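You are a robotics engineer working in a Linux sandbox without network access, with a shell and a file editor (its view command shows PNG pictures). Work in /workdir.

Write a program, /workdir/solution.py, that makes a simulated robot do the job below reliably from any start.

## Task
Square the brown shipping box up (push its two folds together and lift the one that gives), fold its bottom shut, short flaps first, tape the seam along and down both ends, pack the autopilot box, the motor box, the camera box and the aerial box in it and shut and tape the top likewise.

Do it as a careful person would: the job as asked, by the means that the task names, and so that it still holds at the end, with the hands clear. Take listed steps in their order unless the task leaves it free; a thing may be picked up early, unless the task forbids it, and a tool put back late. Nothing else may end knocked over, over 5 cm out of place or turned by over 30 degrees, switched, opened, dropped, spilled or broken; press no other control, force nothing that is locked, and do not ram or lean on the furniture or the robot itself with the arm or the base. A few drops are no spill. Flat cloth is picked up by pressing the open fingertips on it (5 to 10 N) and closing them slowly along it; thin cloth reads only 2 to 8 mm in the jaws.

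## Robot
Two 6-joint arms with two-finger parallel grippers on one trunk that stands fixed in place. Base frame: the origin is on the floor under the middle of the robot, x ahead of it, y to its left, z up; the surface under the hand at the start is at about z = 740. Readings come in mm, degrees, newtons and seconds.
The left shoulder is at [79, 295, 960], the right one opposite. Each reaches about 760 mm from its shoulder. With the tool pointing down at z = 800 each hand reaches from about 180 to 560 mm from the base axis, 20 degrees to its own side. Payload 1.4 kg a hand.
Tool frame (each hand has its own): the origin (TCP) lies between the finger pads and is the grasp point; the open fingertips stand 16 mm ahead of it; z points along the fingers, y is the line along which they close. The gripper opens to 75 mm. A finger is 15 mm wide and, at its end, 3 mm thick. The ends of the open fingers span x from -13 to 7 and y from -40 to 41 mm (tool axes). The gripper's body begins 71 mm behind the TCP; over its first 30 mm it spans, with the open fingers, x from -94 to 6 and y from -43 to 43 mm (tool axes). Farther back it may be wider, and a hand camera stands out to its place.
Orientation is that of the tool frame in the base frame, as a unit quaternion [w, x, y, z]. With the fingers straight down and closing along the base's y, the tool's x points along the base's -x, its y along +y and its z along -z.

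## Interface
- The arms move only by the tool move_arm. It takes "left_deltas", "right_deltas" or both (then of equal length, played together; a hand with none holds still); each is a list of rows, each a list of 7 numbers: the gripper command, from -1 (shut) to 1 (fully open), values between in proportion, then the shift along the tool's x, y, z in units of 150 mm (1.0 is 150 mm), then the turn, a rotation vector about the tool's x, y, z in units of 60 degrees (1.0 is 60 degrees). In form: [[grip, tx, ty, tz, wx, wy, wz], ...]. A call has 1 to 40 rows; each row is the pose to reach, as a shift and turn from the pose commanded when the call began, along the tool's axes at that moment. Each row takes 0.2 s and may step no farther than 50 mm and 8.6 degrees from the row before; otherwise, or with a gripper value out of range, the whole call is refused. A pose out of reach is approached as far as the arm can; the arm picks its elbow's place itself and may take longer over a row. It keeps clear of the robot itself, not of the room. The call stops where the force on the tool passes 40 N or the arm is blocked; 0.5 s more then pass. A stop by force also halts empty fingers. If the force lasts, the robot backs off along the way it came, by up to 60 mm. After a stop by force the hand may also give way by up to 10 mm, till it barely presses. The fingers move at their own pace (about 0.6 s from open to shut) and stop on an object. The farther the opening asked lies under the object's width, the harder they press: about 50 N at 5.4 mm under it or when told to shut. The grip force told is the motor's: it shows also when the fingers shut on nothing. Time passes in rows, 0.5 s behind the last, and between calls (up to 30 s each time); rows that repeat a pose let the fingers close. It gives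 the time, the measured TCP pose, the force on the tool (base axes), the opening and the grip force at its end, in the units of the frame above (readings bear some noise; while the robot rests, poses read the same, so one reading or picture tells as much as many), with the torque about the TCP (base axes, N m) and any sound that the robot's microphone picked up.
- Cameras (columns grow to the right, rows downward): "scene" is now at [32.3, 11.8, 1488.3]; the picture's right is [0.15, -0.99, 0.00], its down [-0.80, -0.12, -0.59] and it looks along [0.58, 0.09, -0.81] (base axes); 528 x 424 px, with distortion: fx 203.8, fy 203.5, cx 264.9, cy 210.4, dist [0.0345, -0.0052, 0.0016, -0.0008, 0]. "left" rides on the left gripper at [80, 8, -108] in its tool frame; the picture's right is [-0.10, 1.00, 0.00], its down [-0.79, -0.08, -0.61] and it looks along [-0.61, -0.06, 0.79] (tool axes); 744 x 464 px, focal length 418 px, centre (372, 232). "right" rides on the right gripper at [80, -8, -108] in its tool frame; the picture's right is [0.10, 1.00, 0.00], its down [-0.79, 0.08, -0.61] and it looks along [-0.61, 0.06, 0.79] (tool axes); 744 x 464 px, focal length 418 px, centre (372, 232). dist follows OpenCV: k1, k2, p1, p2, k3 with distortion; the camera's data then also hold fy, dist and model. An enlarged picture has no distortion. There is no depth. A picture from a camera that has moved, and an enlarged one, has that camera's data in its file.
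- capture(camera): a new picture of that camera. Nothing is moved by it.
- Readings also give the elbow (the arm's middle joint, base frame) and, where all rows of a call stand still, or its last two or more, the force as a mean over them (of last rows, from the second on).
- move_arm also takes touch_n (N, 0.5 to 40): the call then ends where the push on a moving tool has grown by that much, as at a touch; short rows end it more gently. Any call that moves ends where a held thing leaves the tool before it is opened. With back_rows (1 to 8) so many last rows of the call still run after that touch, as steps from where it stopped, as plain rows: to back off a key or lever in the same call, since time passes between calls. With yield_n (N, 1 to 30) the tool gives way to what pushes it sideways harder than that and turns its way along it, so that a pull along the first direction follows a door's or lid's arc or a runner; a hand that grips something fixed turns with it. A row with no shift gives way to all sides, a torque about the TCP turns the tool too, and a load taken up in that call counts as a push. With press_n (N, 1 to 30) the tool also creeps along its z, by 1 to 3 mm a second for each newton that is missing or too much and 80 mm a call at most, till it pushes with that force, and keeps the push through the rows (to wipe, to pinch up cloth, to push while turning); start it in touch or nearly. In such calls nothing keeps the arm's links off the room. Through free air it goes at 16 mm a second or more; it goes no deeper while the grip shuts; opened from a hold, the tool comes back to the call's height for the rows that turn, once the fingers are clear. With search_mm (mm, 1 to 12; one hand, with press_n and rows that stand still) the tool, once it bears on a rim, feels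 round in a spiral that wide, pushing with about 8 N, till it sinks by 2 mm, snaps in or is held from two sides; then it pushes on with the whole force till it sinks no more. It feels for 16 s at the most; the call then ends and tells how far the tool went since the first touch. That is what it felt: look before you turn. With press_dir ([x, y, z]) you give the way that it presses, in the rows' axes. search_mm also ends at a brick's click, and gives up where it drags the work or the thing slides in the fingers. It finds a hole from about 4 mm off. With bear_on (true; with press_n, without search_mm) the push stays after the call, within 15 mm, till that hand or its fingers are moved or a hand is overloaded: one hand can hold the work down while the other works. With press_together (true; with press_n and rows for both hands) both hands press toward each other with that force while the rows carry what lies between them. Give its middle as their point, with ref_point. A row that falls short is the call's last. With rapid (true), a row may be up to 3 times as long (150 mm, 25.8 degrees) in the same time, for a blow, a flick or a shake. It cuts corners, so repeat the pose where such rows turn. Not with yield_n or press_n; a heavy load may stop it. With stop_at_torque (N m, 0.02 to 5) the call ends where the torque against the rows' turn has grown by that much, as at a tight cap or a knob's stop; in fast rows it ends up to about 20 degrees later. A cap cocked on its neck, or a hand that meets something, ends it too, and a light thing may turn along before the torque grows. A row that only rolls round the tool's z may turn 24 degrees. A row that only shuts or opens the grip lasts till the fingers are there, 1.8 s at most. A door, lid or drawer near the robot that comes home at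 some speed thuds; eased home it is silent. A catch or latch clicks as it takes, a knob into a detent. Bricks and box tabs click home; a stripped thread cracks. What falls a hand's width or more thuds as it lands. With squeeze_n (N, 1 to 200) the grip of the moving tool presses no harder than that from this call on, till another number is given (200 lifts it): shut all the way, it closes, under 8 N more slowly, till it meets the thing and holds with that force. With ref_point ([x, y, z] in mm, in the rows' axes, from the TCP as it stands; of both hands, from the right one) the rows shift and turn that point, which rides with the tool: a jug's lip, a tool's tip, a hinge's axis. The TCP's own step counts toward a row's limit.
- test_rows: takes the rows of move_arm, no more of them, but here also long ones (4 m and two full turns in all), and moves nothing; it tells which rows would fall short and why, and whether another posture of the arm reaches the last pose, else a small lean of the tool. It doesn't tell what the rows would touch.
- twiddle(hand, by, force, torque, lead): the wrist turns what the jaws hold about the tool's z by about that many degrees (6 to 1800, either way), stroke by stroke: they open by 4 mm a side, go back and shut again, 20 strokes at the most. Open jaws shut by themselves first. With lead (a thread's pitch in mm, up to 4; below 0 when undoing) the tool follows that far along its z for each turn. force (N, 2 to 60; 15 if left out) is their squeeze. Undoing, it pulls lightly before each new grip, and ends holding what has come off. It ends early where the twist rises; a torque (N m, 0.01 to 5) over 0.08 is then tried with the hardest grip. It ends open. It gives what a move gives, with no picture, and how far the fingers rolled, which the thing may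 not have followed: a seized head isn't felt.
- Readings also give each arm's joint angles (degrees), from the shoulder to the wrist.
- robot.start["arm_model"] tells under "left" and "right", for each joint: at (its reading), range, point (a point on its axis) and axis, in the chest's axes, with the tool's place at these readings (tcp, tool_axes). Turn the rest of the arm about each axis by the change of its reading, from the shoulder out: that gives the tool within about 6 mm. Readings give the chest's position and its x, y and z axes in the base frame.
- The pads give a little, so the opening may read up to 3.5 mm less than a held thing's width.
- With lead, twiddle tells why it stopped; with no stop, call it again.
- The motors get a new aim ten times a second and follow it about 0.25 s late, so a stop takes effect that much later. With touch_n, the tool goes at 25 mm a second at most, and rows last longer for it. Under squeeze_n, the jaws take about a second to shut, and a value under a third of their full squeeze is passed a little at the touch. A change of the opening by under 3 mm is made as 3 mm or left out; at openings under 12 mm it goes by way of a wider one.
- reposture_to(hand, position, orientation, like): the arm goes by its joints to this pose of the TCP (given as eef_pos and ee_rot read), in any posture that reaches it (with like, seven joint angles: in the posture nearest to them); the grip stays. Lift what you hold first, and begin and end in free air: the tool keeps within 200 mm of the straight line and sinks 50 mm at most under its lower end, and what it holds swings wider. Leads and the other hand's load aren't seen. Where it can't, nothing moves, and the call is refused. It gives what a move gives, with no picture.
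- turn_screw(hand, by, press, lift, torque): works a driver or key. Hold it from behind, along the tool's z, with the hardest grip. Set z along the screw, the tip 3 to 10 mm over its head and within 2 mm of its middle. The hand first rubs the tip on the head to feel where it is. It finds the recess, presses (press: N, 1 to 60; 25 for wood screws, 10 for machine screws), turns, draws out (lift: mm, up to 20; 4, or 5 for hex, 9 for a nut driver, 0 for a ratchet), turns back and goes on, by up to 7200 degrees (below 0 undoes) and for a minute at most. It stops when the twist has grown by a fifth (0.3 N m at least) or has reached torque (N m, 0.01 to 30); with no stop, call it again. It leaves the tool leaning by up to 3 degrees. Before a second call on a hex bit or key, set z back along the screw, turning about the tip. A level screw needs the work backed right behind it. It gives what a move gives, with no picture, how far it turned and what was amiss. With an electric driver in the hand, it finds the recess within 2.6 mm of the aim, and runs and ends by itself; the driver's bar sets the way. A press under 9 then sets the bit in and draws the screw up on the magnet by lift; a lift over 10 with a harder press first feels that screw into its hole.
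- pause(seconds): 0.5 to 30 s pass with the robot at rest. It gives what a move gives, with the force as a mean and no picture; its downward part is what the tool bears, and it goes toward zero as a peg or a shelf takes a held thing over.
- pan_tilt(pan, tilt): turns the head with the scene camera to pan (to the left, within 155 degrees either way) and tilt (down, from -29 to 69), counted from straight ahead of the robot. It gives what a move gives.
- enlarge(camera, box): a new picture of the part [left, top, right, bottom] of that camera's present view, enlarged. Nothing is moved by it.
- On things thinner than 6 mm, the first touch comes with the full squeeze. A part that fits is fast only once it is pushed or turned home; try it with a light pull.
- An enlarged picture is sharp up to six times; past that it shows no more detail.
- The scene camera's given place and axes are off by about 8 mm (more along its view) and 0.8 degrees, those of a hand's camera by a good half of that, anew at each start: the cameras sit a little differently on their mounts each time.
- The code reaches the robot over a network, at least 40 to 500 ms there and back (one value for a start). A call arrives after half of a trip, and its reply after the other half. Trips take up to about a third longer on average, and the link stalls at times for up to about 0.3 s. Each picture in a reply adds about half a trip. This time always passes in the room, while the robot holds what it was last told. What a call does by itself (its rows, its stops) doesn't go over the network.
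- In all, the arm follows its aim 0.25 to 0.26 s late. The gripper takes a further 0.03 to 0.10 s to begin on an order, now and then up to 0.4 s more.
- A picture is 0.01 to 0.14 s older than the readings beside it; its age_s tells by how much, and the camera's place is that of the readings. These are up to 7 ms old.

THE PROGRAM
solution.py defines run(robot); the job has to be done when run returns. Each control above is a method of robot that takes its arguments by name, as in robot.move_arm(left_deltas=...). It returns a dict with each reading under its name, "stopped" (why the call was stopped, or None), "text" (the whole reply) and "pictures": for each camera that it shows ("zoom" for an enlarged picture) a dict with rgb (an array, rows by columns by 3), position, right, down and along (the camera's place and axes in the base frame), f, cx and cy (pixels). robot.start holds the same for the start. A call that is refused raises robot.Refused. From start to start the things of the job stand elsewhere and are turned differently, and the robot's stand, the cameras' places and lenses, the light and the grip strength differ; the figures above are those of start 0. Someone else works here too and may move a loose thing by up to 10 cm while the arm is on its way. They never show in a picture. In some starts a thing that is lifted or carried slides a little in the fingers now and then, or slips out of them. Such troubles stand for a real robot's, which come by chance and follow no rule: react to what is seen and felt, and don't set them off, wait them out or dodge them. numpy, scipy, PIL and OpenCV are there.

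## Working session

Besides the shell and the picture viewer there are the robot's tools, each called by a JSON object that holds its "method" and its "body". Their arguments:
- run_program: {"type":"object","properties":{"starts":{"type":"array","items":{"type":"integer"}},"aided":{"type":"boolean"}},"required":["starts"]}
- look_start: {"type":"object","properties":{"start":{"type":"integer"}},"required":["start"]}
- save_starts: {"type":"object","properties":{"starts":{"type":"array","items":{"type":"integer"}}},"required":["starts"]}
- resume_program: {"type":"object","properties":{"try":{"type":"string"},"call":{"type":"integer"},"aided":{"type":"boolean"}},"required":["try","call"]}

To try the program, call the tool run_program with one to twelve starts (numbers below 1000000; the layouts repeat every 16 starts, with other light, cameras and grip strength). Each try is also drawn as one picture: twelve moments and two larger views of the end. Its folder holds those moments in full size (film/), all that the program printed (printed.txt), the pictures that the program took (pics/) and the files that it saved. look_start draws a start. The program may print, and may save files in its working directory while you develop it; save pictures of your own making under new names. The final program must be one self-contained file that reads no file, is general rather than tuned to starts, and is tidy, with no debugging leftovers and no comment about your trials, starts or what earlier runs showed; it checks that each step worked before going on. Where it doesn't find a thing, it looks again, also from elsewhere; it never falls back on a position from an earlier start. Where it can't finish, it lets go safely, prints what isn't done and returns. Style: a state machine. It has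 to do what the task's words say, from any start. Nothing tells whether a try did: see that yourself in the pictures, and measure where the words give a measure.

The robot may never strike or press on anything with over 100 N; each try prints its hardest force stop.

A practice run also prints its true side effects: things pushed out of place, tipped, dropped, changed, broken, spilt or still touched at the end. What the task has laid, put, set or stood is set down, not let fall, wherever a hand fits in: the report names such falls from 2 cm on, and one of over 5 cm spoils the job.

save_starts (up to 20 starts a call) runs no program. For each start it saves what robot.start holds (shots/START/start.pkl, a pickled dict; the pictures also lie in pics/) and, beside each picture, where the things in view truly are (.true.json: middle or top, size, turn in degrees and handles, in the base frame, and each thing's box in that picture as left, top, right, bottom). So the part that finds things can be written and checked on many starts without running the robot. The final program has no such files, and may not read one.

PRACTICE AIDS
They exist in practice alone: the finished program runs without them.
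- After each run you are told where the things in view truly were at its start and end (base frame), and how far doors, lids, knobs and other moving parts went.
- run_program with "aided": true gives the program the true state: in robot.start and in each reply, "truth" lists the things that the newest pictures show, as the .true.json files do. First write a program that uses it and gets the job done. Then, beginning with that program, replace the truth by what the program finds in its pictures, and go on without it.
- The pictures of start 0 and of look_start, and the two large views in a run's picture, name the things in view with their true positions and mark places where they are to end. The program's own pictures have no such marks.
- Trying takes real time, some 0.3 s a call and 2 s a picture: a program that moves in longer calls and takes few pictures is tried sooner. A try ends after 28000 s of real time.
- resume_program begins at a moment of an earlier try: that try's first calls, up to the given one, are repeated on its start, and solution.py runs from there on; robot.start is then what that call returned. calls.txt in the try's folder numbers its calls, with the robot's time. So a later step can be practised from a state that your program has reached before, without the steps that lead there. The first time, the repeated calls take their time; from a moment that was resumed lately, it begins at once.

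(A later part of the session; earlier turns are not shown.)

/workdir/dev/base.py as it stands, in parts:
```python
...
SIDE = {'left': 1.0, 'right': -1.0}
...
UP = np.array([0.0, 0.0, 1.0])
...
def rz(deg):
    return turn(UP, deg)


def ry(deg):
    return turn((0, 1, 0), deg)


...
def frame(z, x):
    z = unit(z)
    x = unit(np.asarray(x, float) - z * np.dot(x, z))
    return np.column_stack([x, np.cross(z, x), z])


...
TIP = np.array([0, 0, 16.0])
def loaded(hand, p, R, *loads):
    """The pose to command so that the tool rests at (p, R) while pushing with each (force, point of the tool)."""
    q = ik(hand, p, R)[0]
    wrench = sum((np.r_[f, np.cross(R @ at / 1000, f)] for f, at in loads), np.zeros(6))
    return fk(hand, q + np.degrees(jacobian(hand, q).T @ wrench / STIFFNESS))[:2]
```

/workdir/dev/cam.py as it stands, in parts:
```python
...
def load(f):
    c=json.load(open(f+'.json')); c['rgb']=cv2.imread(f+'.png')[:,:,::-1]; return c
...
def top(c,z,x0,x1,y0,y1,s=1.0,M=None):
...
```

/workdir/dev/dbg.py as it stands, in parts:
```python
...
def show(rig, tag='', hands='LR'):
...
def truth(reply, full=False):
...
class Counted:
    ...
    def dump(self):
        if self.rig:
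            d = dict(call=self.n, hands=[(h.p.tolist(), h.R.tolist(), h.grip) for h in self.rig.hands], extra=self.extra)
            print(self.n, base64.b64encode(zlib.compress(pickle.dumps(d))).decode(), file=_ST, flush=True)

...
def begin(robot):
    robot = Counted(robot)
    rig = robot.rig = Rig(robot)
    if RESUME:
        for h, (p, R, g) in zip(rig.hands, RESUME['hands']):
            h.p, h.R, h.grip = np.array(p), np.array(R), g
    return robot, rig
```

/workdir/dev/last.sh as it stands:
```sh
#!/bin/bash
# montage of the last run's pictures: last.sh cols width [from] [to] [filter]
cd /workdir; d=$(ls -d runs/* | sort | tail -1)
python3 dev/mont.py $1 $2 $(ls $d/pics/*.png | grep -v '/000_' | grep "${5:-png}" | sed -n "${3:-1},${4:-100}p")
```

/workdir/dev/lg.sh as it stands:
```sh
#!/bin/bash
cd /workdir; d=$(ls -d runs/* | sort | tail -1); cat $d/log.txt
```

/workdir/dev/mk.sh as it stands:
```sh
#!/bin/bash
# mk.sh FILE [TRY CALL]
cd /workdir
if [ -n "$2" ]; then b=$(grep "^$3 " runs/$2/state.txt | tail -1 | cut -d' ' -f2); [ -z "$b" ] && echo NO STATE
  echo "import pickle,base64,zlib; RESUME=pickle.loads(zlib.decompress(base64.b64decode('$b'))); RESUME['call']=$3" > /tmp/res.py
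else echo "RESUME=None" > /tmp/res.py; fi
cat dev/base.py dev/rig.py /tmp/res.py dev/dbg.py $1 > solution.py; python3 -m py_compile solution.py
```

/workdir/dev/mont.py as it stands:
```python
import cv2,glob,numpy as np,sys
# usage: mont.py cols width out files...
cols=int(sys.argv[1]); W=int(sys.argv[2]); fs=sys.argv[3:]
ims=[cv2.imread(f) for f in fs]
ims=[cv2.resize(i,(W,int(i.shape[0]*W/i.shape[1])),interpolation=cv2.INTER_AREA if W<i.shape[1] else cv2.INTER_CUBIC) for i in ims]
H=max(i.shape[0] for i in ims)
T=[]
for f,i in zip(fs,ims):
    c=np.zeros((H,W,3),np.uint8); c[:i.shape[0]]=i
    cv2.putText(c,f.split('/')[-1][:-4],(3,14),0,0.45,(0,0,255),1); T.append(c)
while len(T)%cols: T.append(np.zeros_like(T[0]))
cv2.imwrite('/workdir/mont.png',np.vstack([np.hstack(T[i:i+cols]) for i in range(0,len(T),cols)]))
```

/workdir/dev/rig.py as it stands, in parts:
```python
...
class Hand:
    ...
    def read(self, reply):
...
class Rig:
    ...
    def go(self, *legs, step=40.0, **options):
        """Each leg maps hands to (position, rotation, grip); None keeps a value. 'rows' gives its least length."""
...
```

{"method": "resume_program", "body": {"try": "032_start3", "call": 39, "aided": true}}

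```text
start 3: the program ran to its end; ended at 113 s after 15 calls; force stops 0; side effects: spares carton right is still touched; spares carton left is still touched; spares carton left bottom is still touched; spares carton right bottom is still touched; picture: runs/033_start3/film.png
truly, at the start (base frame, mm): brown shipping box middle [433.0, -64.0, 742.0], turned -90.0 degrees; autopilot box middle [334.0, 151.0, 755.0], turned 113.0 degrees; brown shipping box inside top [389.0, -64.0, 818.0], turned -90.0 degrees; motor box middle [576.0, 230.0, 760.0], turned 79.0 degrees; camera box middle [478.0, 144.0, 757.0], turned 5.0 degrees; aerial box middle [615.0, 132.0, 755.0], turned -86.0 degrees; brown shipping box front bottom flap middle [344.0, -64.0, 742.0], turned to 0.0 degrees (shut 90.0, open 0.0); brown shipping box left bottom flap middle [348.0, -29.0, 748.0], turned to 0.0 degrees (shut 90.0, open 0.0); brown shipping box back bottom flap middle [344.0, -214.0, 751.0], turned to 0.0 degrees (shut 90.0, open 0.0); brown shipping box left wall middle [433.0, -29.0, 748.0], turned to 2.0 degrees (shut 90.0, open 0.0); brown shipping box back wall middle [433.0, -214.0, 751.0], turned to 178.0 degrees (shut 90.0, open 0.0); brown shipping box left top flap middle [518.0, -29.0, 748.0], turned to 0.0 degrees (shut 90.0, open 0.0); brown shipping box front top flap middle [522.0, -64.0, 742.0], turned to 0.0 degrees (shut 90.0, open 0.0); brown shipping box back top flap middle [522.0, -214.0, 751.0], turned to 0.0 degrees (shut 90.0, open 0.0)
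truly, at the end (base frame, mm): brown shipping box middle [446.0, -110.0, 782.0], turned -90.0 degrees; autopilot box middle [334.0, 151.0, 755.0], turned 113.0 degrees; motor box middle [576.0, 230.0, 760.0], turned 79.0 degrees; camera box middle [478.0, 144.0, 757.0], turned 5.0 degrees; aerial box middle [615.0, 132.0, 755.0], turned -86.0 degrees; brown shipping box left wall middle [451.0, 9.0, 850.0], turned to 90.9 degrees (shut 90.0, open 0.0); brown shipping box right wall middle [452.0, -214.0, 868.0], turned to 90.9 degrees (shut 90.0, open 0.0); brown shipping box right bottom flap middle [367.0, -213.0, 873.0], turned to 2.3 degrees (shut 90.0, open 0.0); brown shipping box left bottom flap middle [366.0, 7.0, 856.0], turned to 3.1 degrees (shut 90.0, open 0.0); brown shipping box left top flap middle [535.0, 9.0, 844.0], turned to 0.0 degrees (shut 90.0, open 0.0); brown shipping box right top flap middle [536.0, -214.0, 862.0], turned to 0.0 degrees (shut 90.0, open 0.0); brown shipping box back wall middle [457.0, -95.0, 935.0], turned to 89.1 degrees (shut 90.0, open 0.0); brown shipping box back bottom flap middle [368.0, -95.0, 941.0], turned to 0.0 degrees (shut 90.0, open 0.0); brown shipping box front bottom flap middle [357.0, -110.0, 789.0], turned to 0.0 degrees (shut 90.0, open 0.0); brown shipping box back top flap middle [545.0, -96.0, 929.0], turned to 0.0 degrees (shut 90.0, open 0.0); brown shipping box front top flap middle [534.0, -110.0, 776.0], turned to 0.1 degrees (shut 90.0, open 0.0)
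truly, parts that move: brown shipping box front bottom flap turns from 90 (shut) to 0 (open) degrees: 0 at the start, -0.1 to 0 on the way, 0 at the end; brown shipping box left bottom flap turns from 90 (shut) to 0 (open) degrees: 0 at the start, 0 to 3.2 on the way, 3.1 at the end; brown shipping box back bottom flap turns from 90 (shut) to 0 (open) degrees: 0 at the start, 0 to 0 on the way, 0 at the end; brown shipping box left wall turns from 90 (shut) to 0 (open) degrees: 2 at the start, 2 to 98.4 on the way, 90.9 at the end; brown shipping box back wall turns from 90 (shut) to 0 (open) degrees: 178 at the start, 81.6 to 178 on the way, 89.1 at the end; brown shipping box left top flap turns from 90 (shut) to 0 (open) degrees: 0 at the start, 0 to 0 on the way, 0 at the end; brown shipping box front top flap turns from 90 (shut) to 0 (open) degrees: 0 at the start, 0 to 0.1 on the way, 0.1 at the end; brown shipping box back top flap turns from 90 (shut) to 0 (open) degrees: 0 at the start, 0 to 0 on the way, 0 at the end
```

```bash
cd /workdir && dev/lg.sh | cut -c1-250;  dev/last.sh 4 400 2 11
```

```text
clamp t=103.8 | L [444 21 826] e[ 15 32 -12] dq[-2 -0 2 1 5 -0] F[-0 9 1] w0 | R [ 448 -224 824] e[ 17 -29 -1] dq[-2 -0 -0 -1 6 0] F[ 0 -9 3] w0
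   B[456.0, -106.0, 742.0] y-91.0 t0; back wall=86.5 left wall=93.5 right wall=93.5 right_b=1.4 
lift t=105.7 | L [443 22 829] e[ 15 32 -24] dq[-2 1 1 2 5 -0] F[ 1 8 -4] w0 | R [ 448 -224 824] e[ 17 -29 -1] dq[-2 -0 -0 -1 6 -0] F[ 0 -9 2] w0
   B[456.0, -107.0, 743.0] y-90.0 t0; back wall=85.9 left wall=94.1 left_b=1.8 right wall=94.1 right_b=1.4 
lift t=107.5 | L [444 21 845] e[ 16 32 -23] dq[-2 1 1 2 5 -0] F[ 2 7 -3] w0 | R [ 448 -224 824] e[ 17 -29 -1] dq[-2 -0 -0 -1 6 -0] F[ 0 -8 2] w0
   B[456.0, -107.0, 751.0] y-91.0 t5; back wall=81.6 left wall=98.4 left_b=2.0 right wall=98.4 right_b=1.5 
lift t=109.7 | L [444 21 845] e[ 16 31 -23] dq[-2 1 1 2 5 -0] F[ 1 6 -3] w0 | R [ 446 -225 848] e[ 16 -30 -6] dq[-2 1 -0 -1 6 0] F[ 1 -6 -2] w0
   B[455.0, -108.0, 763.0] y-91.0 t1; back wall=87.2 left wall=92.8 left_b=3.2 right wall=92.8 right_b=1.5 
lift t=111.8 | L [442 21 865] e[ 14 31 -27] dq[-2 1 1 3 5 -0] F[ 3 7 -3] w0 | R [ 446 -225 874] e[ 15 -30 -5] dq[-2 0 0 -1 6 0] F[-0 -8 -3] w0
   B[446.0, -110.0, 782.0] y-90.0 t6; back wall=89.1 left wall=90.9 left_b=3.1 right wall=90.9 right_b=2.3 
```

View /workdir/mont.png

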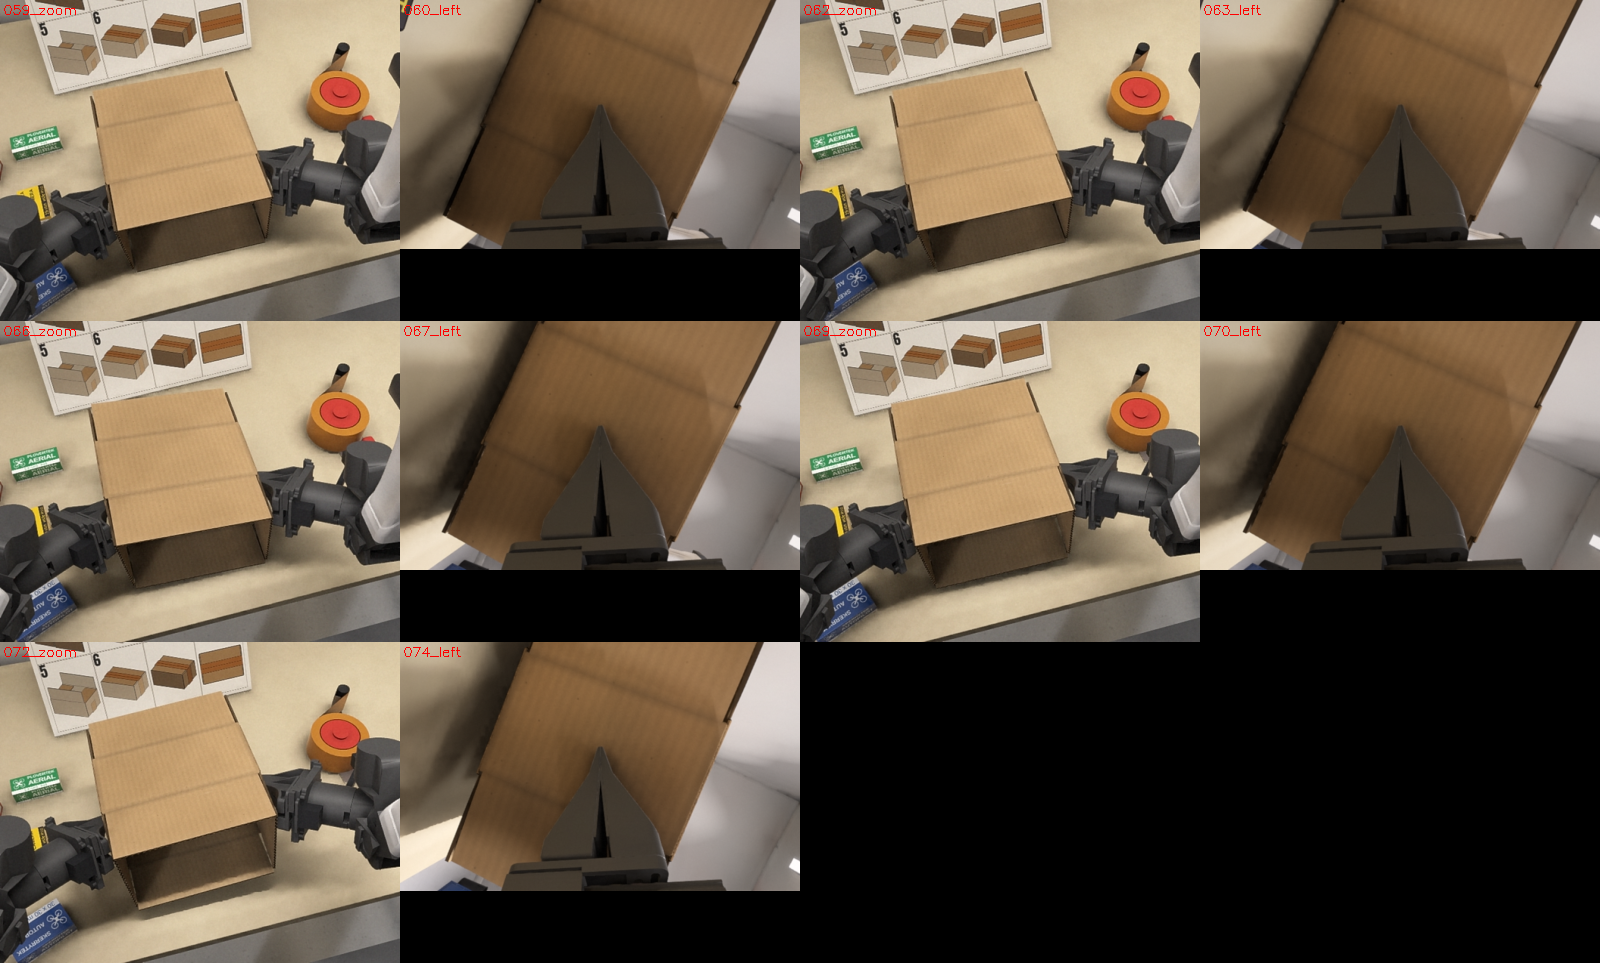

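```bash
cd /workdir
cat > dev/e6.py <<'EOF'

def run(robot):
    robot, rig = begin(robot); L, R = rig.hands
    def pic(tag):
        show(rig,tag); T=truth(robot.enlarge(camera='scene', box=[160, 110, 360, 270])); return T
    B = rz(-89); c=np.array([455,-103,740.])
    def clamp(h,c,th,gap,f=0,lean=35,g=1):
        n=B@[SIDE[h.name],0,0]; d=B@rz(90)@ry(th)@[1,0,0]
        Rr=frame(n*np.cos(np.radians(lean))+d*np.sin(np.radians(lean)),d)
        return loaded(h.name,c-n*(112+gap)-Rr@TIP,Rr,(n*f+UP*(f>0)*.6,TIP))+(g,)
    def both(dx,dy,z,th,f=8,gap=0): return {h:clamp(h,c+B@[-dy,dx,z],th,gap,f,30 if h is L else np.interp(dy,[0,60],[38,30]),-1) for h in (L,R)}
    rig.go({**both(-20,0,75,28,0,20),'rows':5},{**both(-20,0,75,28,0),'step':15},{**both(-20,0,75,28),'rows':3}); pic('clamp')
    rig.go({**both(-20,15,130,28),'step':20}); pic('lift')
    rig.go(both(-25,45,175,50)); pic('mid')
    rig.go(both(-35,70,190,75)); pic('mid')
    rig.go(both(-50,80,188,98),both(-60,80,170,116)); pic('turned')
    rig.go({**both(-60,80,143,116),'step':8}); pic('down')
    rig.go({**both(-60,80,143,116,0),'rows':3},{**both(-60,80,143,116,0,25),'step':15}); pic('free')
    robot.dump()
EOF
dev/mk.sh dev/e6.py 032_start3 39; python3 dev/fake.py
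```

```text
dry ok
```

{"method": "resume_program", "body": {"try": "032_start3", "call": 39, "aided": true}}

```text
start 3: the program ran to its end; ended at 116 s after 14 calls; force stops 0; side effects: none; picture: runs/034_start3/film.png
truly, at the start (base frame, mm): brown shipping box middle [433.0, -64.0, 742.0], turned -90.0 degrees; autopilot box middle [334.0, 151.0, 755.0], turned 113.0 degrees; brown shipping box inside top [389.0, -64.0, 818.0], turned -90.0 degrees; motor box middle [576.0, 230.0, 760.0], turned 79.0 degrees; camera box middle [478.0, 144.0, 757.0], turned 5.0 degrees; aerial box middle [615.0, 132.0, 755.0], turned -86.0 degrees; brown shipping box front bottom flap middle [344.0, -64.0, 742.0], turned to 0.0 degrees (shut 90.0, open 0.0); brown shipping box left bottom flap middle [348.0, -29.0, 748.0], turned to 0.0 degrees (shut 90.0, open 0.0); brown shipping box back bottom flap middle [344.0, -214.0, 751.0], turned to 0.0 degrees (shut 90.0, open 0.0); brown shipping box left wall middle [433.0, -29.0, 748.0], turned to 2.0 degrees (shut 90.0, open 0.0); brown shipping box back wall middle [433.0, -214.0, 751.0], turned to 178.0 degrees (shut 90.0, open 0.0); brown shipping box left top flap middle [518.0, -29.0, 748.0], turned to 0.0 degrees (shut 90.0, open 0.0); brown shipping box front top flap middle [522.0, -64.0, 742.0], turned to 0.0 degrees (shut 90.0, open 0.0); brown shipping box back top flap middle [522.0, -214.0, 751.0], turned to 0.0 degrees (shut 90.0, open 0.0)
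truly, at the end (base frame, mm): brown shipping box middle [399.0, 55.0, 866.0], turned -148.0 degrees; autopilot box middle [334.0, 151.0, 755.0], turned 113.0 degrees; brown shipping box inside top [440.0, -10.0, 911.0], turned -148.0 degrees; motor box middle [576.0, 230.0, 760.0], turned 79.0 degrees; camera box middle [478.0, 144.0, 757.0], turned 5.0 degrees; aerial box middle [615.0, 132.0, 755.0], turned -86.0 degrees; brown shipping box front bottom flap middle [399.0, 54.0, 955.0], turned to 1.5 degrees (shut 90.0, open 0.0); brown shipping box right wall middle [353.0, -63.0, 866.0], turned to 98.0 degrees (shut 90.0, open 0.0); brown shipping box right bottom flap middle [353.0, -64.0, 951.0], turned to -1.2 degrees (shut 90.0, open 0.0); brown shipping box front top flap middle [399.0, 55.0, 778.0], turned to 0.8 degrees (shut 90.0, open 0.0); brown shipping box back wall middle [497.0, -63.0, 866.0], turned to 82.0 degrees (shut 90.0, open 0.0); brown shipping box right top flap middle [353.0, -64.0, 782.0], turned to -1.3 degrees (shut 90.0, open 0.0); brown shipping box back bottom flap middle [498.0, -64.0, 955.0], turned to -1.3 degrees (shut 90.0, open 0.0); brown shipping box left wall middle [543.0, 55.0, 866.0], turned to 98.0 degrees (shut 90.0, open 0.0); brown shipping box left bottom flap middle [543.0, 55.0, 951.0], turned to 0.1 degrees (shut 90.0, open 0.0); brown shipping box back top flap middle [497.0, -63.0, 778.0], turned to 0.6 degrees (shut 90.0, open 0.0)
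truly, parts that move: brown shipping box front bottom flap turns from 90 (shut) to 0 (open) degrees: 0 at the start, -1.9 to 2.1 on the way, 1.5 at the end; brown shipping box left bottom flap turns from 90 (shut) to 0 (open) degrees: 0 at the start, -1.2 to 1.4 on the way, 0.1 at the end; brown shipping box back bottom flap turns from 90 (shut) to 0 (open) degrees: 0 at the start, -1.4 to 0 on the way, -1.3 at the end; brown shipping box left wall turns from 90 (shut) to 0 (open) degrees: 2 at the start, 2 to 127.7 on the way, 98 at the end; brown shipping box back wall turns from 90 (shut) to 0 (open) degrees: 178 at the start, 52.3 to 178 on the way, 82 at the end; brown shipping box left top flap turns from 90 (shut) to 0 (open) degrees: 0 at the start, 0 to 0 on the way, 0 at the end; brown shipping box front top flap turns from 90 (shut) to 0 (open) degrees: 0 at the start, 0 to 2.2 on the way, 0.8 at the end; brown shipping box back top flap turns from 90 (shut) to 0 (open) degrees: 0 at the start, 0 to 0.6 on the way, 0.6 at the end
```

```bash
cd /workdir && dev/lg.sh | cut -c1-250;  dev/last.sh 4 400 2 11
```

```text
clamp t=103.8 | L [424 21 825] e[ 13 29 -16] dq[-2 0 2 2 5 -0] F[-0 8 0] w0 | R [ 429 -225 824] e[ 17 -26 -3] dq[-2 0 -0 -1 6 1] F[ 1 -9 2] w0
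   B[455.0, -112.0, 742.0] y-89.0 t0; back wall=83.4 left wall=96.6 right wall=96.6 
lift t=105.5 | L [425 35 868] e[ 14 26 -26] dq[-1 1 1 2 7 1] F[ 2 6 -4] w0 | R [ 429 -210 878] e[ 16 -25 -5] dq[-2 1 -0 -1 6 -0] F[-1 -6 -2] w0
   B[425.0, -108.0, 786.0] y-91.0 t19; back wall=78.6 left wall=101.4 left_b=1.0 right wall=101.4 
mid t=107.3 | L [410 44 930] e[ -0  5 -13] dq[ 0 1 1 0 2 -0] F[ 1 1 -2] w0 | R [ 417 -165 928] e[ 3 -7 -7] dq[-1 0 1 -1 2 0] F[ 0 -1 -1] w0
   B[399.0, -87.0, 846.0] y-119.0 t57; back wall=52.3 front_b=-1.3 front_t=2.2 left wall=127.7 left_b=1.4 right wall=127.7 
mid t=109.3 | L [409 69 956] e[ 2 2 -1] dq[-0 -0 0 -0 1 -0] F[-3 1 0] w0 | R [ 411 -138 952] e[ 0 -4 -2] dq[-0 -0 1 -0 1 -0] F[-4 -0 -2] w0
   B[357.0, -44.0, 861.0] y-130.0 t73; back wall=53.4 front_b=-1.9 front_t=2.2 left wall=126.6 left_b=-1.2 right wall=126.6 
turned t=111.8 | L [392 82 930] e[-1 3 -3] dq[-0 -1 1 -1 0 0] F[ 0 1 -0] w0 | R [ 399 -124 934] e[0 1 2] dq[-0 -1 1 -1 -1 -0] F[-6 1 -0] w0
   B[378.0, 52.0, 866.0] y-147.0 t90; back wall=76.8 back_b=-1.4 front_b=1.0 front_t=0.8 left wall=103.2 right wall=103.2 right_b=-1.2 right_t=-1.3 
down t=113.7 | L [396 80 912] e[3 2 6] dq[-0 -1 -1 1 0 -1] F[-0 1 2] w0 | R [ 400 -125 913] e[1 1 8] dq[-0 -1 -0 1 -1 0] F[-1 -0 2] w0
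   B[393.0, 56.0, 866.0] y-150.0 t90; back wall=76.8 back_b=-1.3 front_b=2.1 front_t=0.8 left wall=103.2 right wall=103.2 right_b=-1.2 right_t=-1.3 
free t=115.8 | L [393 125 893] e[-1 -1 3] dq[ 0 -0 0 0 -0 -0] F[-3 -1 0] w0 | R [ 400 -172 893] e[1 3 2] dq[ 0 -0 0 -1 -0 1] F[-4 1 0] w0
   B[399.0, 55.0, 866.0] y-148.0 t90; back wall=82.0 back_b=-1.3 back_t=0.6 front_b=1.5 front_t=0.8 left wall=98.0 right wall=98.0 right_b=-1.2 right_t=-1.3 
```

View /workdir/mont.png

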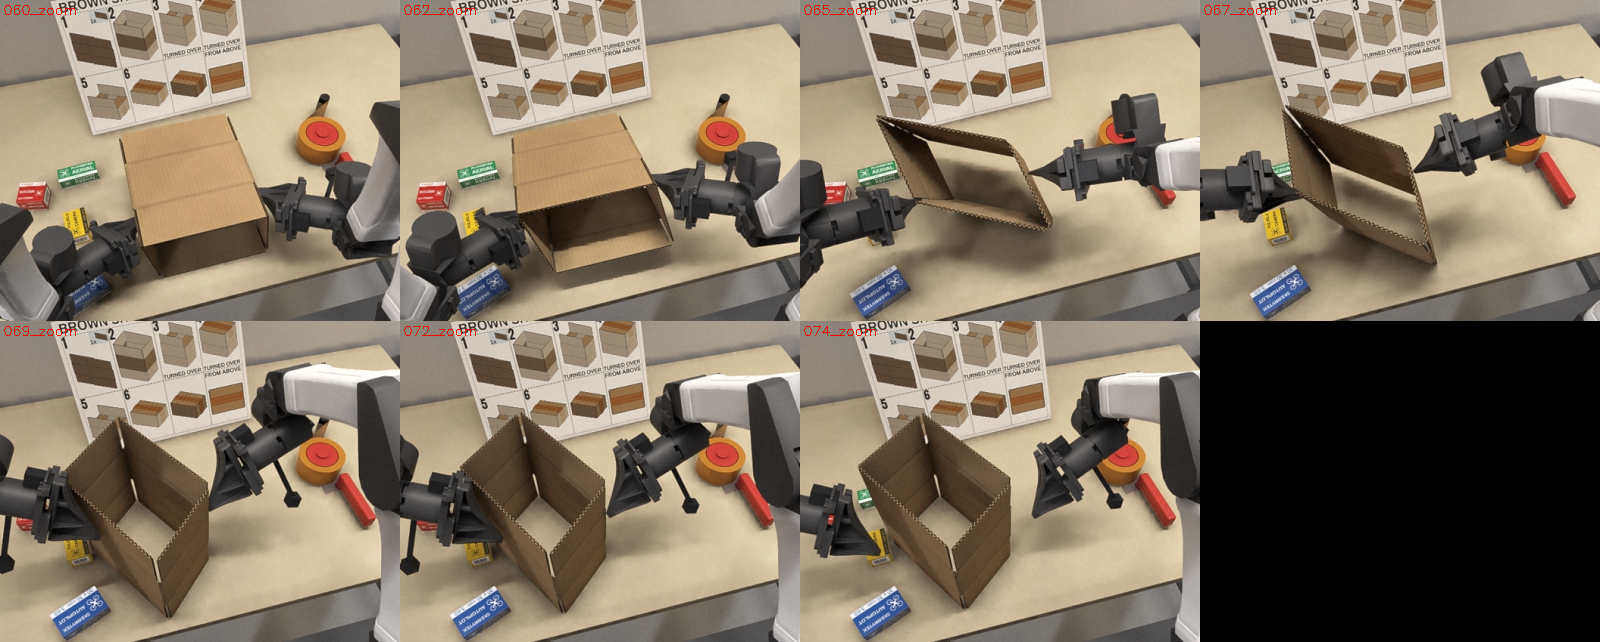

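```bash
cd /workdir
cat > dev/e7.py <<'EOF'

DOWN = frame([0,0,-1],[-1,0,0])
def run(robot):
    robot, rig = begin(robot); L, R = rig.hands
    def pic(tag):
        show(rig,tag); T=truth(robot.enlarge(camera='scene', box=[160, 110, 360, 270])); return T
    def hold(h,x,y,phi,rel,g,up=0,back=0):
        G=ry(phi); z=740+127*np.sin(np.radians(phi))+77*np.cos(np.radians(phi))+up
        Rr=G@ry(rel-90)@DOWN
        return np.array([x,y,z])+G@[-102,SIDE[h.name]*111,2]-back*Rr[:,2],Rr,g
    def both(*a,**k): return {h:hold(h,*a,**k) for h in (L,R)}
    x,y=455,-103
    rig.go({h:(h.p+[-40,0,120],h.R,.3) for h in (L,R)},{**both(x,y,0,45,.3,up=40,back=50),'swing':1},both(x,y,0,30,.3,up=8,back=45)); pic('near')
    rig.go({**both(x,y,0,30,.3),'step':15}); pic('in')
    rig.go({**both(x,y,0,30,-1),'rows':4}); pic('shut')
    rig.go(both(450,-90,15,30,-1,up=3),both(435,-70,30,30,-1,up=3),both(420,-50,45,30,-1,up=3)); pic('45')
    for h in (L,R):
        rig.go({h:hold(h,420,-50,45,30,-.6,up=3),'rows':3},{h:hold(h,420,-50,45,-15,-.6,up=3)},{h:hold(h,420,-50,45,-15,-1,up=3),'rows':3}); pic('regrasp')
    rig.go(both(410,-40,60,-15,-1,up=15),both(400,-30,75,-15,-1,up=15),both(400,-30,90,-15,-1,up=15)); pic('90')
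    rig.go({**both(400,-30,90,-15,-1,up=-3),'step':8}); pic('down')
    rig.go({**both(400,-30,90,-15,-.2,up=-3),'rows':3},both(400,-30,90,-15,-.2,back=55)); pic('free')
    robot.dump()
EOF
dev/mk.sh dev/e7.py 032_start3 39; python3 dev/fake.py
```

```text
[(304, 'rig.go({h:(h.p+[-40,0,120],h.R,.3) for h in (L,R)},{**both(x')] REACH left [314.   8. 850.] [ 66.  18. 131.  -5. 142.  48.]
```

```bash
cd /workdir && cat dev/cam.py dev/mont.py; python3 - <<'EOF'
import json
for n in range(16):
    T={t['name']:t for t in json.load(open(f'/workdir/shots/{n}/pics/000_scene.true.json'))['things']}
    for c in ('left','right'):
        for t in json.load(open(f'/workdir/shots/{n}/pics/000_{c}.true.json'))['things']: T.setdefault(t['name'],t)
    print(n, *['%s(%d,%d,%d)'%(k[:3],*T[k]['centre'][:2],T[k]['yaw']) for k in ('brown shipping box','red tape gun','autopilot box','motor box','camera box','aerial box') if k in T])
EOF
```

```text
import json, numpy as np, cv2
def load(f):
    c=json.load(open(f+'.json')); c['rgb']=cv2.imread(f+'.png')[:,:,::-1]; return c
def ray(c,uv):
    uv=np.atleast_2d(np.array(uv,float))
    K=np.array([[c['f'],0,c['cx']],[0,c.get('fy',c['f']),c['cy']],[0,0,1]])
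    n=cv2.undistortPoints(uv[:,None],K,np.array(c.get('dist',[0,0,0,0,0]),float))[:,0]
    return n[:,:1]*np.array(c['right'])+n[:,1:]*np.array(c['down'])+np.array(c['along'])
def onz(c,uv,z):
    d=ray(c,uv); p=np.array(c['position']); return p+d*((z-p[2])/d[:,2])[:,None]
def top(c,z,x0,x1,y0,y1,s=1.0,M=None):
    X,Y=np.meshgrid(np.arange(x1,x0,-1/s),np.arange(y1,y0,-1/s),indexing='ij')
    P=np.stack([X,Y,np.full_like(X,z)],-1)
    if M is not None: P=P@M[0].T+M[1]
    P=P-np.array(c['position'])
    n=np.stack([P@c['right'],P@c['down'],P@c['along']],-1).reshape(-1,3)
    K=np.array([[c['f'],0,c['cx']],[0,c.get('fy',c['f']),c['cy']],[0,0,1]])
    uv=cv2.projectPoints(n,np.zeros(3),np.zeros(3),K,np.array(c.get('dist',[0,0,0,0,0]),float))[0].reshape(X.shape+(2,)).astype(np.float32)
    return cv2.remap(np.ascontiguousarray(c['rgb']),uv[...,0],uv[...,1],cv2.INTER_CUBIC)
import cv2,glob,numpy as np,sys
# usage: mont.py cols width out files...
cols=int(sys.argv[1]); W=int(sys.argv[2]); fs=sys.argv[3:]
ims=[cv2.imread(f) for f in fs]
ims=[cv2.resize(i,(W,int(i.shape[0]*W/i.shape[1])),interpolation=cv2.INTER_AREA if W<i.shape[1] else cv2.INTER_CUBIC) for i in ims]
H=max(i.shape[0] for i in ims)
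T=[]
for f,i in zip(fs,ims):
    c=np.zeros((H,W,3),np.uint8); c[:i.shape[0]]=i
    cv2.putText(c,f.split('/')[-1][:-4],(3,14),0,0.45,(0,0,255),1); T.append(c)
while len(T)%cols: T.append(np.zeros_like(T[0]))
cv2.imwrite('/workdir/mont.png',np.vstack([np.hstack(T[i:i+cols]) for i in range(0,len(T),cols)]))
0 bro(480,-45,-90) aut(521,154,-159) mot(712,251,121) cam(673,111,44) aer(602,276,-121)
1 red(420,-653,-20) aut(307,15,-75) mot(243,-93,-96) cam(407,35,126) aer(556,53,-120)
2 bro(433,-257,-90) aut(479,141,-3) mot(324,155,19) cam(385,-77,33) aer(539,46,-146)
3 bro(433,-64,-90) aut(334,151,113) mot(576,230,79) cam(478,144,5) aer(615,132,-86)
4 bro(406,-73,-60) aut(319,166,80) mot(428,309,86) cam(341,288,-178) aer(480,168,-115)
5 bro(365,-161,-78) aut(351,182,-93) mot(647,125,15) cam(528,95,-65) aer(477,302,-38)
6 bro(279,-163,-76) red(417,-525,-4) aut(461,-108,83) mot(404,94,108) cam(302,110,57) aer(573,82,-11)
7 bro(517,-102,-82) aut(574,237,15) mot(379,159,-34) cam(491,109,153) aer(611,132,28)
8 bro(432,-5,-74) aut(319,204,-103) mot(700,182,86) cam(434,303,-150) aer(536,270,127)
9 bro(439,-217,-60) red(575,-629,-2) aut(618,56,27) mot(471,-26,-90) cam(331,7,-120) aer(367,169,8)
10 red(414,-470,-10) aut(303,138,-158) mot(379,233,-9) cam(422,124,-176) aer(539,126,7)
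11 bro(420,-237,-101) aut(427,19,-172) mot(641,4,-121) cam(499,112,165) aer(611,157,-99)
12 bro(460,26,-81) aut(297,362,94) mot(429,304,-36) cam(603,285,-61) aer(256,121,-14)
13 bro(546,-91,-114) aut(555,270,-180) mot(742,173,-57) cam(522,129,-35) aer(414,181,-175)
14 bro(536,-253,-109) aut(379,40,-156) mot(500,53,118) cam(338,-90,-161) aer(565,204,-149)
15 bro(523,-105,-96) aut(482,142,-44) mot(442,344,-57) cam(638,44,52) aer(656,183,163)
```

```bash
cd /workdir && python3 - <<'EOF'
import sys; sys.path.insert(0,'dev')
from cam import *
T=[]
for n in range(16):
    c=load(f'shots/{n}/pics/000_scene'); s=0.3
    im=top(c,740,100,900,-750,650,s)[:,:,::-1].copy()
    for x in range(200,900,100):
        cv2.line(im,(0,int((900-x)*s)),(im.shape[1],int((900-x)*s)),(0,255,255) if x==500 else (255,200,0),1); cv2.putText(im,str(x),(0,int((900-x)*s)),0,0.35,(0,0,255),1)
    for y in range(-600,601,200):
        cv2.line(im,(int((650-y)*s),im.shape[0]-12),(int((650-y)*s),im.shape[0]),(0,0,255),1+(y==0)*2)
    cv2.putText(im,str(n),(30,15),0,0.6,(0,0,255),2); T.append(im)
cv2.imwrite('mont.png',np.vstack([np.hstack(T[i:i+4]) for i in range(0,16,4)]))
EOF
```

```text
(no output)
```

View /workdir/mont.png

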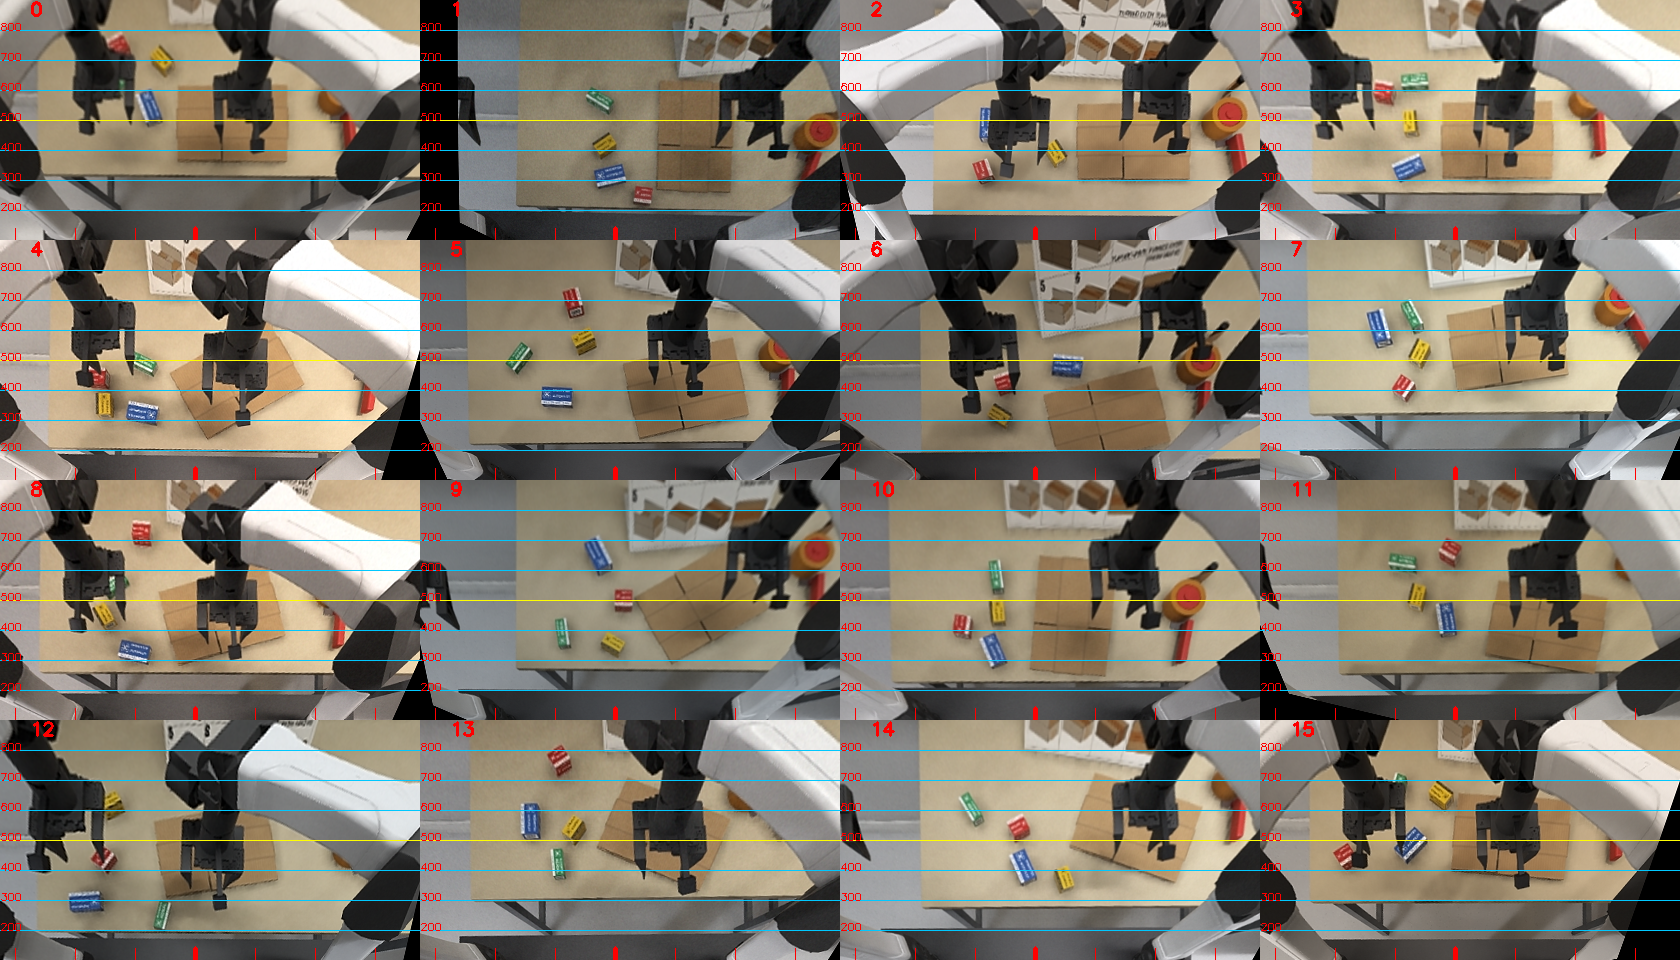

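```bash
cd /workdir
python3 - <<'EOF'
s=open('/workdir/dev/e7.py').read()
s=s.replace("""    rig.go({h:(h.p+[-40,0,120],h.R,.3) for h in (L,R)},{**both(x,y,0,45,.3,up=40,back=50),'swing':1},both(x,y,0,30,.3,up=8,back=45)); pic('near')
    rig.go({**both(x,y,0,30,.3),'step':15}); pic('in')""","""    def enter(h,gx,yaw,inn=25,up=0):
        s=SIDE[h.name]; Rr=rz(-s*yaw)@ry(-60)@DOWN
        return np.array([x+gx,y+s*(111-inn),740+72+up])-Rr@[0,-s*28,16],Rr,.5
    def two(*a,**k): return {h:enter(h,*a,**k) for h in (L,R)}
    rig.go({**two(-140,40,-45,15)},two(-140,40,22)); pic('near')
    rig.go({**two(-110,25,25),'step':15},{**both(x,y,0,30,.5),'step':15}); pic('in')""")
open('/workdir/dev/e7.py','w').write(s)
EOF
dev/mk.sh dev/e7.py 032_start3 39; python3 dev/fake.py
```

```text
dry ok
```

{"method": "resume_program", "body": {"try": "032_start3", "call": 39, "aided": true}}

```text
start 3: the program ran to its end; ended at 127 s after 18 calls; force stops 0; side effects: none; picture: runs/035_start3/film.png
truly, at the start (base frame, mm): brown shipping box middle [433.0, -64.0, 742.0], turned -90.0 degrees; autopilot box middle [334.0, 151.0, 755.0], turned 113.0 degrees; brown shipping box inside top [389.0, -64.0, 818.0], turned -90.0 degrees; motor box middle [576.0, 230.0, 760.0], turned 79.0 degrees; camera box middle [478.0, 144.0, 757.0], turned 5.0 degrees; aerial box middle [615.0, 132.0, 755.0], turned -86.0 degrees; brown shipping box front bottom flap middle [344.0, -64.0, 742.0], turned to 0.0 degrees (shut 90.0, open 0.0); brown shipping box left bottom flap middle [348.0, -29.0, 748.0], turned to 0.0 degrees (shut 90.0, open 0.0); brown shipping box back bottom flap middle [344.0, -214.0, 751.0], turned to 0.0 degrees (shut 90.0, open 0.0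); brown shipping box left wall middle [433.0, -29.0, 748.0], turned to 2.0 degrees (shut 90.0, open 0.0); brown shipping box back wall middle [433.0, -214.0, 751.0], turned to 178.0 degrees (shut 90.0, open 0.0); brown shipping box left top flap middle [518.0, -29.0, 748.0], turned to 0.0 degrees (shut 90.0, open 0.0); brown shipping box front top flap middle [522.0, -64.0, 742.0], turned to 0.0 degrees (shut 90.0, open 0.0); brown shipping box back top flap middle [522.0, -214.0, 751.0], turned to 0.0 degrees (shut 90.0, open 0.0)
truly, at the end (base frame, mm): brown shipping box middle [367.0, -46.0, 866.0], turned -83.0 degrees; autopilot box middle [334.0, 151.0, 755.0], turned 113.0 degrees; brown shipping box inside top [443.0, -37.0, 911.0], turned -83.0 degrees; motor box middle [576.0, 230.0, 760.0], turned 79.0 degrees; camera box middle [478.0, 144.0, 757.0], turned 5.0 degrees; aerial box middle [615.0, 132.0, 755.0], turned -86.0 degrees; brown shipping box left bottom flap middle [431.0, 71.0, 951.0], turned to -1.5 degrees (shut 90.0, open 0.0); brown shipping box right bottom flap middle [456.0, -153.0, 951.0], turned to -1.4 degrees (shut 90.0, open 0.0); brown shipping box front bottom flap middle [367.0, -46.0, 955.0], turned to 0.0 degrees (shut 90.0, open 0.0); brown shipping box left wall middle [431.0, 70.0, 866.0], turned to 86.6 degrees (shut 90.0, open 0.0); brown shipping box right wall middle [456.0, -152.0, 866.0], turned to 86.6 degrees (shut 90.0, open 0.0); brown shipping box back bottom flap middle [520.0, -37.0, 955.0], turned to 0.2 degrees (shut 90.0, open 0.0); brown shipping box back wall middle [520.0, -37.0, 866.0], turned to 93.4 degrees (shut 90.0, open 0.0); brown shipping box left top flap middle [431.0, 70.0, 782.0], turned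 to 0.0 degrees (shut 90.0, open 0.0); brown shipping box right top flap middle [456.0, -152.0, 782.0], turned to 0.0 degrees (shut 90.0, open 0.0); brown shipping box front top flap middle [367.0, -46.0, 778.0], turned to 1.2 degrees (shut 90.0, open 0.0)
truly, parts that move: brown shipping box front bottom flap turns from 90 (shut) to 0 (open) degrees: 0 at the start, 0 to 0.1 on the way, 0 at the end; brown shipping box left bottom flap turns from 90 (shut) to 0 (open) degrees: 0 at the start, -2.3 to 3.4 on the way, -1.5 at the end; brown shipping box back bottom flap turns from 90 (shut) to 0 (open) degrees: 0 at the start, 0 to 0.2 on the way, 0.2 at the end; brown shipping box left wall turns from 90 (shut) to 0 (open) degrees: 2 at the start, 2 to 91.4 on the way, 86.6 at the end; brown shipping box back wall turns from 90 (shut) to 0 (open) degrees: 178 at the start, 88.6 to 178 on the way, 93.4 at the end; brown shipping box left top flap turns from 90 (shut) to 0 (open) degrees: 0 at the start, 0 to 0 on the way, 0 at the end; brown shipping box front top flap turns from 90 (shut) to 0 (open) degrees: 0 at the start, 0 to 13.2 on the way, 1.2 at the end; brown shipping box back top flap turns from 90 (shut) to 0 (open) degrees: 0 at the start, 0 to 0 on the way, 0 at the end
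```

```bash
cd /workdir && dev/lg.sh | cut -c1-250;  dev/last.sh 4 400 2 13
```

```text
near t=104.4 | L [321 18 819] e[-1 2 -1] dq[-0 0 1 -1 -0 -0] F[0 2 2] w56 | R [ 324 -220 821] e[2 2 1] dq[ 1 -0 -1 1 0 -0] F[ 1 -2 3] w56
   B[455.0, -103.0, 742.0] y-89.0 t0; back wall=91.0 left wall=89.0 right wall=89.0 
in t=106.7 | L [353  8 821] e[0 0 2] dq[-0 -1 0 -0 -1 -0] F[-0 2 2] w56 | R [ 352 -214 818] e[-1 0 -1] dq[ 0 -0 0 -0 -0 -0] F[-1 -0 -1] w56
   B[472.0, -99.0, 742.0] y-93.0 t0; back wall=97.6 left wall=82.4 right wall=82.4 
shut t=109.0 | L [353 10 821] e[-0 2 2] dq[-0 -0 0 -0 -0 -3] F[1 0 2] w3 | R [ 352 -216 818] e[-1 -2 -1] dq[-0 0 0 -0 -0 -2] F[-0 -1 2] w3
   B[473.0, -99.0, 742.0] y-93.0 t0; back wall=92.2 left wall=87.8 left_b=1.3 right wall=87.8 right_b=-2.5 
45 t=111.3 | L [354 64 963] e[5 3 2] dq[ 1 -1 0 -1 3 -2] F[-3 2 -2] w3 | R [ 353 -166 964] e[ 4 -6 3] dq[ 0 -1 1 -1 2 -2] F[-3 -2 1] w3
   B[387.0, -46.0, 819.0] y-93.0 t42; back wall=89.8 left wall=90.2 left_b=3.3 right wall=90.2 right_b=-1.5 
regrasp t=115.4 | L [349 63 958] e[-0 2 -2] dq[-0 0 -0 1 -0 -2] F[ 1 -2 1] w3 | R [ 354 -166 964] e[ 4 -5 4] dq[ 0 -1 1 -1 2 -1] F[-2 -0 -1] w3
   B[389.0, -45.0, 819.0] y-94.0 t42; back wall=90.4 left wall=89.7 left_b=3.4 right wall=89.7 right_b=-1.6 
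regrasp t=119.7 | L [350 61 959] e[ 1 0 -1] dq[-0 0 -0 0 0 -0] F[ 0 -2 -0] w2 | R [ 349 -160 961] e[-0 1 1] dq[ 0 0 -0 1 0 0] F[2 0 0] w0
   B[396.0, -51.0, 821.0] y-91.0 t42; back wall=88.6 front_t=4.7 left wall=91.4 left_b=1.2 right wall=91.4 right_b=1.2 
90 t=122.0 | L [ 419  80 1001] e[17 -1 17] dq[-0 -2 0 -4 2 0] F[-2 3 2] w2 | R [ 400 -141 985] e[-2 -0 1] dq[ 0 -1 1 -0 0 0] F[-4 -1 -2] w0
   B[383.0, -36.0, 863.0] y-85.0 t80; back wall=91.6 front_t=7.1 left wall=88.4 left_b=-1.7 right wall=88.4 right_b=1.2 
down t=123.7 | L [414 79 998] e[12 -2 32] dq[-0 -3 -2 -1 2 0] F[-1 2 9] w2 | R [ 402 -141 970] e[0 0 4] dq[ 0 -1 0 0 0 0] F[-0 -0 2] w0
   B[377.0, -37.0, 860.0] y-85.0 t81; back wall=92.0 front_t=13.2 left wall=88.1 left_b=-2.3 right wall=88.0 right_b=1.2 
free t=126.2 | L [ 388  84 1020] e[ 0 3 -2] dq[-0 -0 1 -1 0 -0] F[-3 2 -2] w30 | R [ 387 -143 1016] e[-0 -2 -7] dq[-0 0 1 -1 -0 -0] F[-3 -2 -3] w30
   B[367.0, -46.0, 866.0] y-83.0 t90; back wall=93.4 front_t=1.2 left wall=86.6 left_b=-1.5 right wall=86.6 right_b=-1.4 
```

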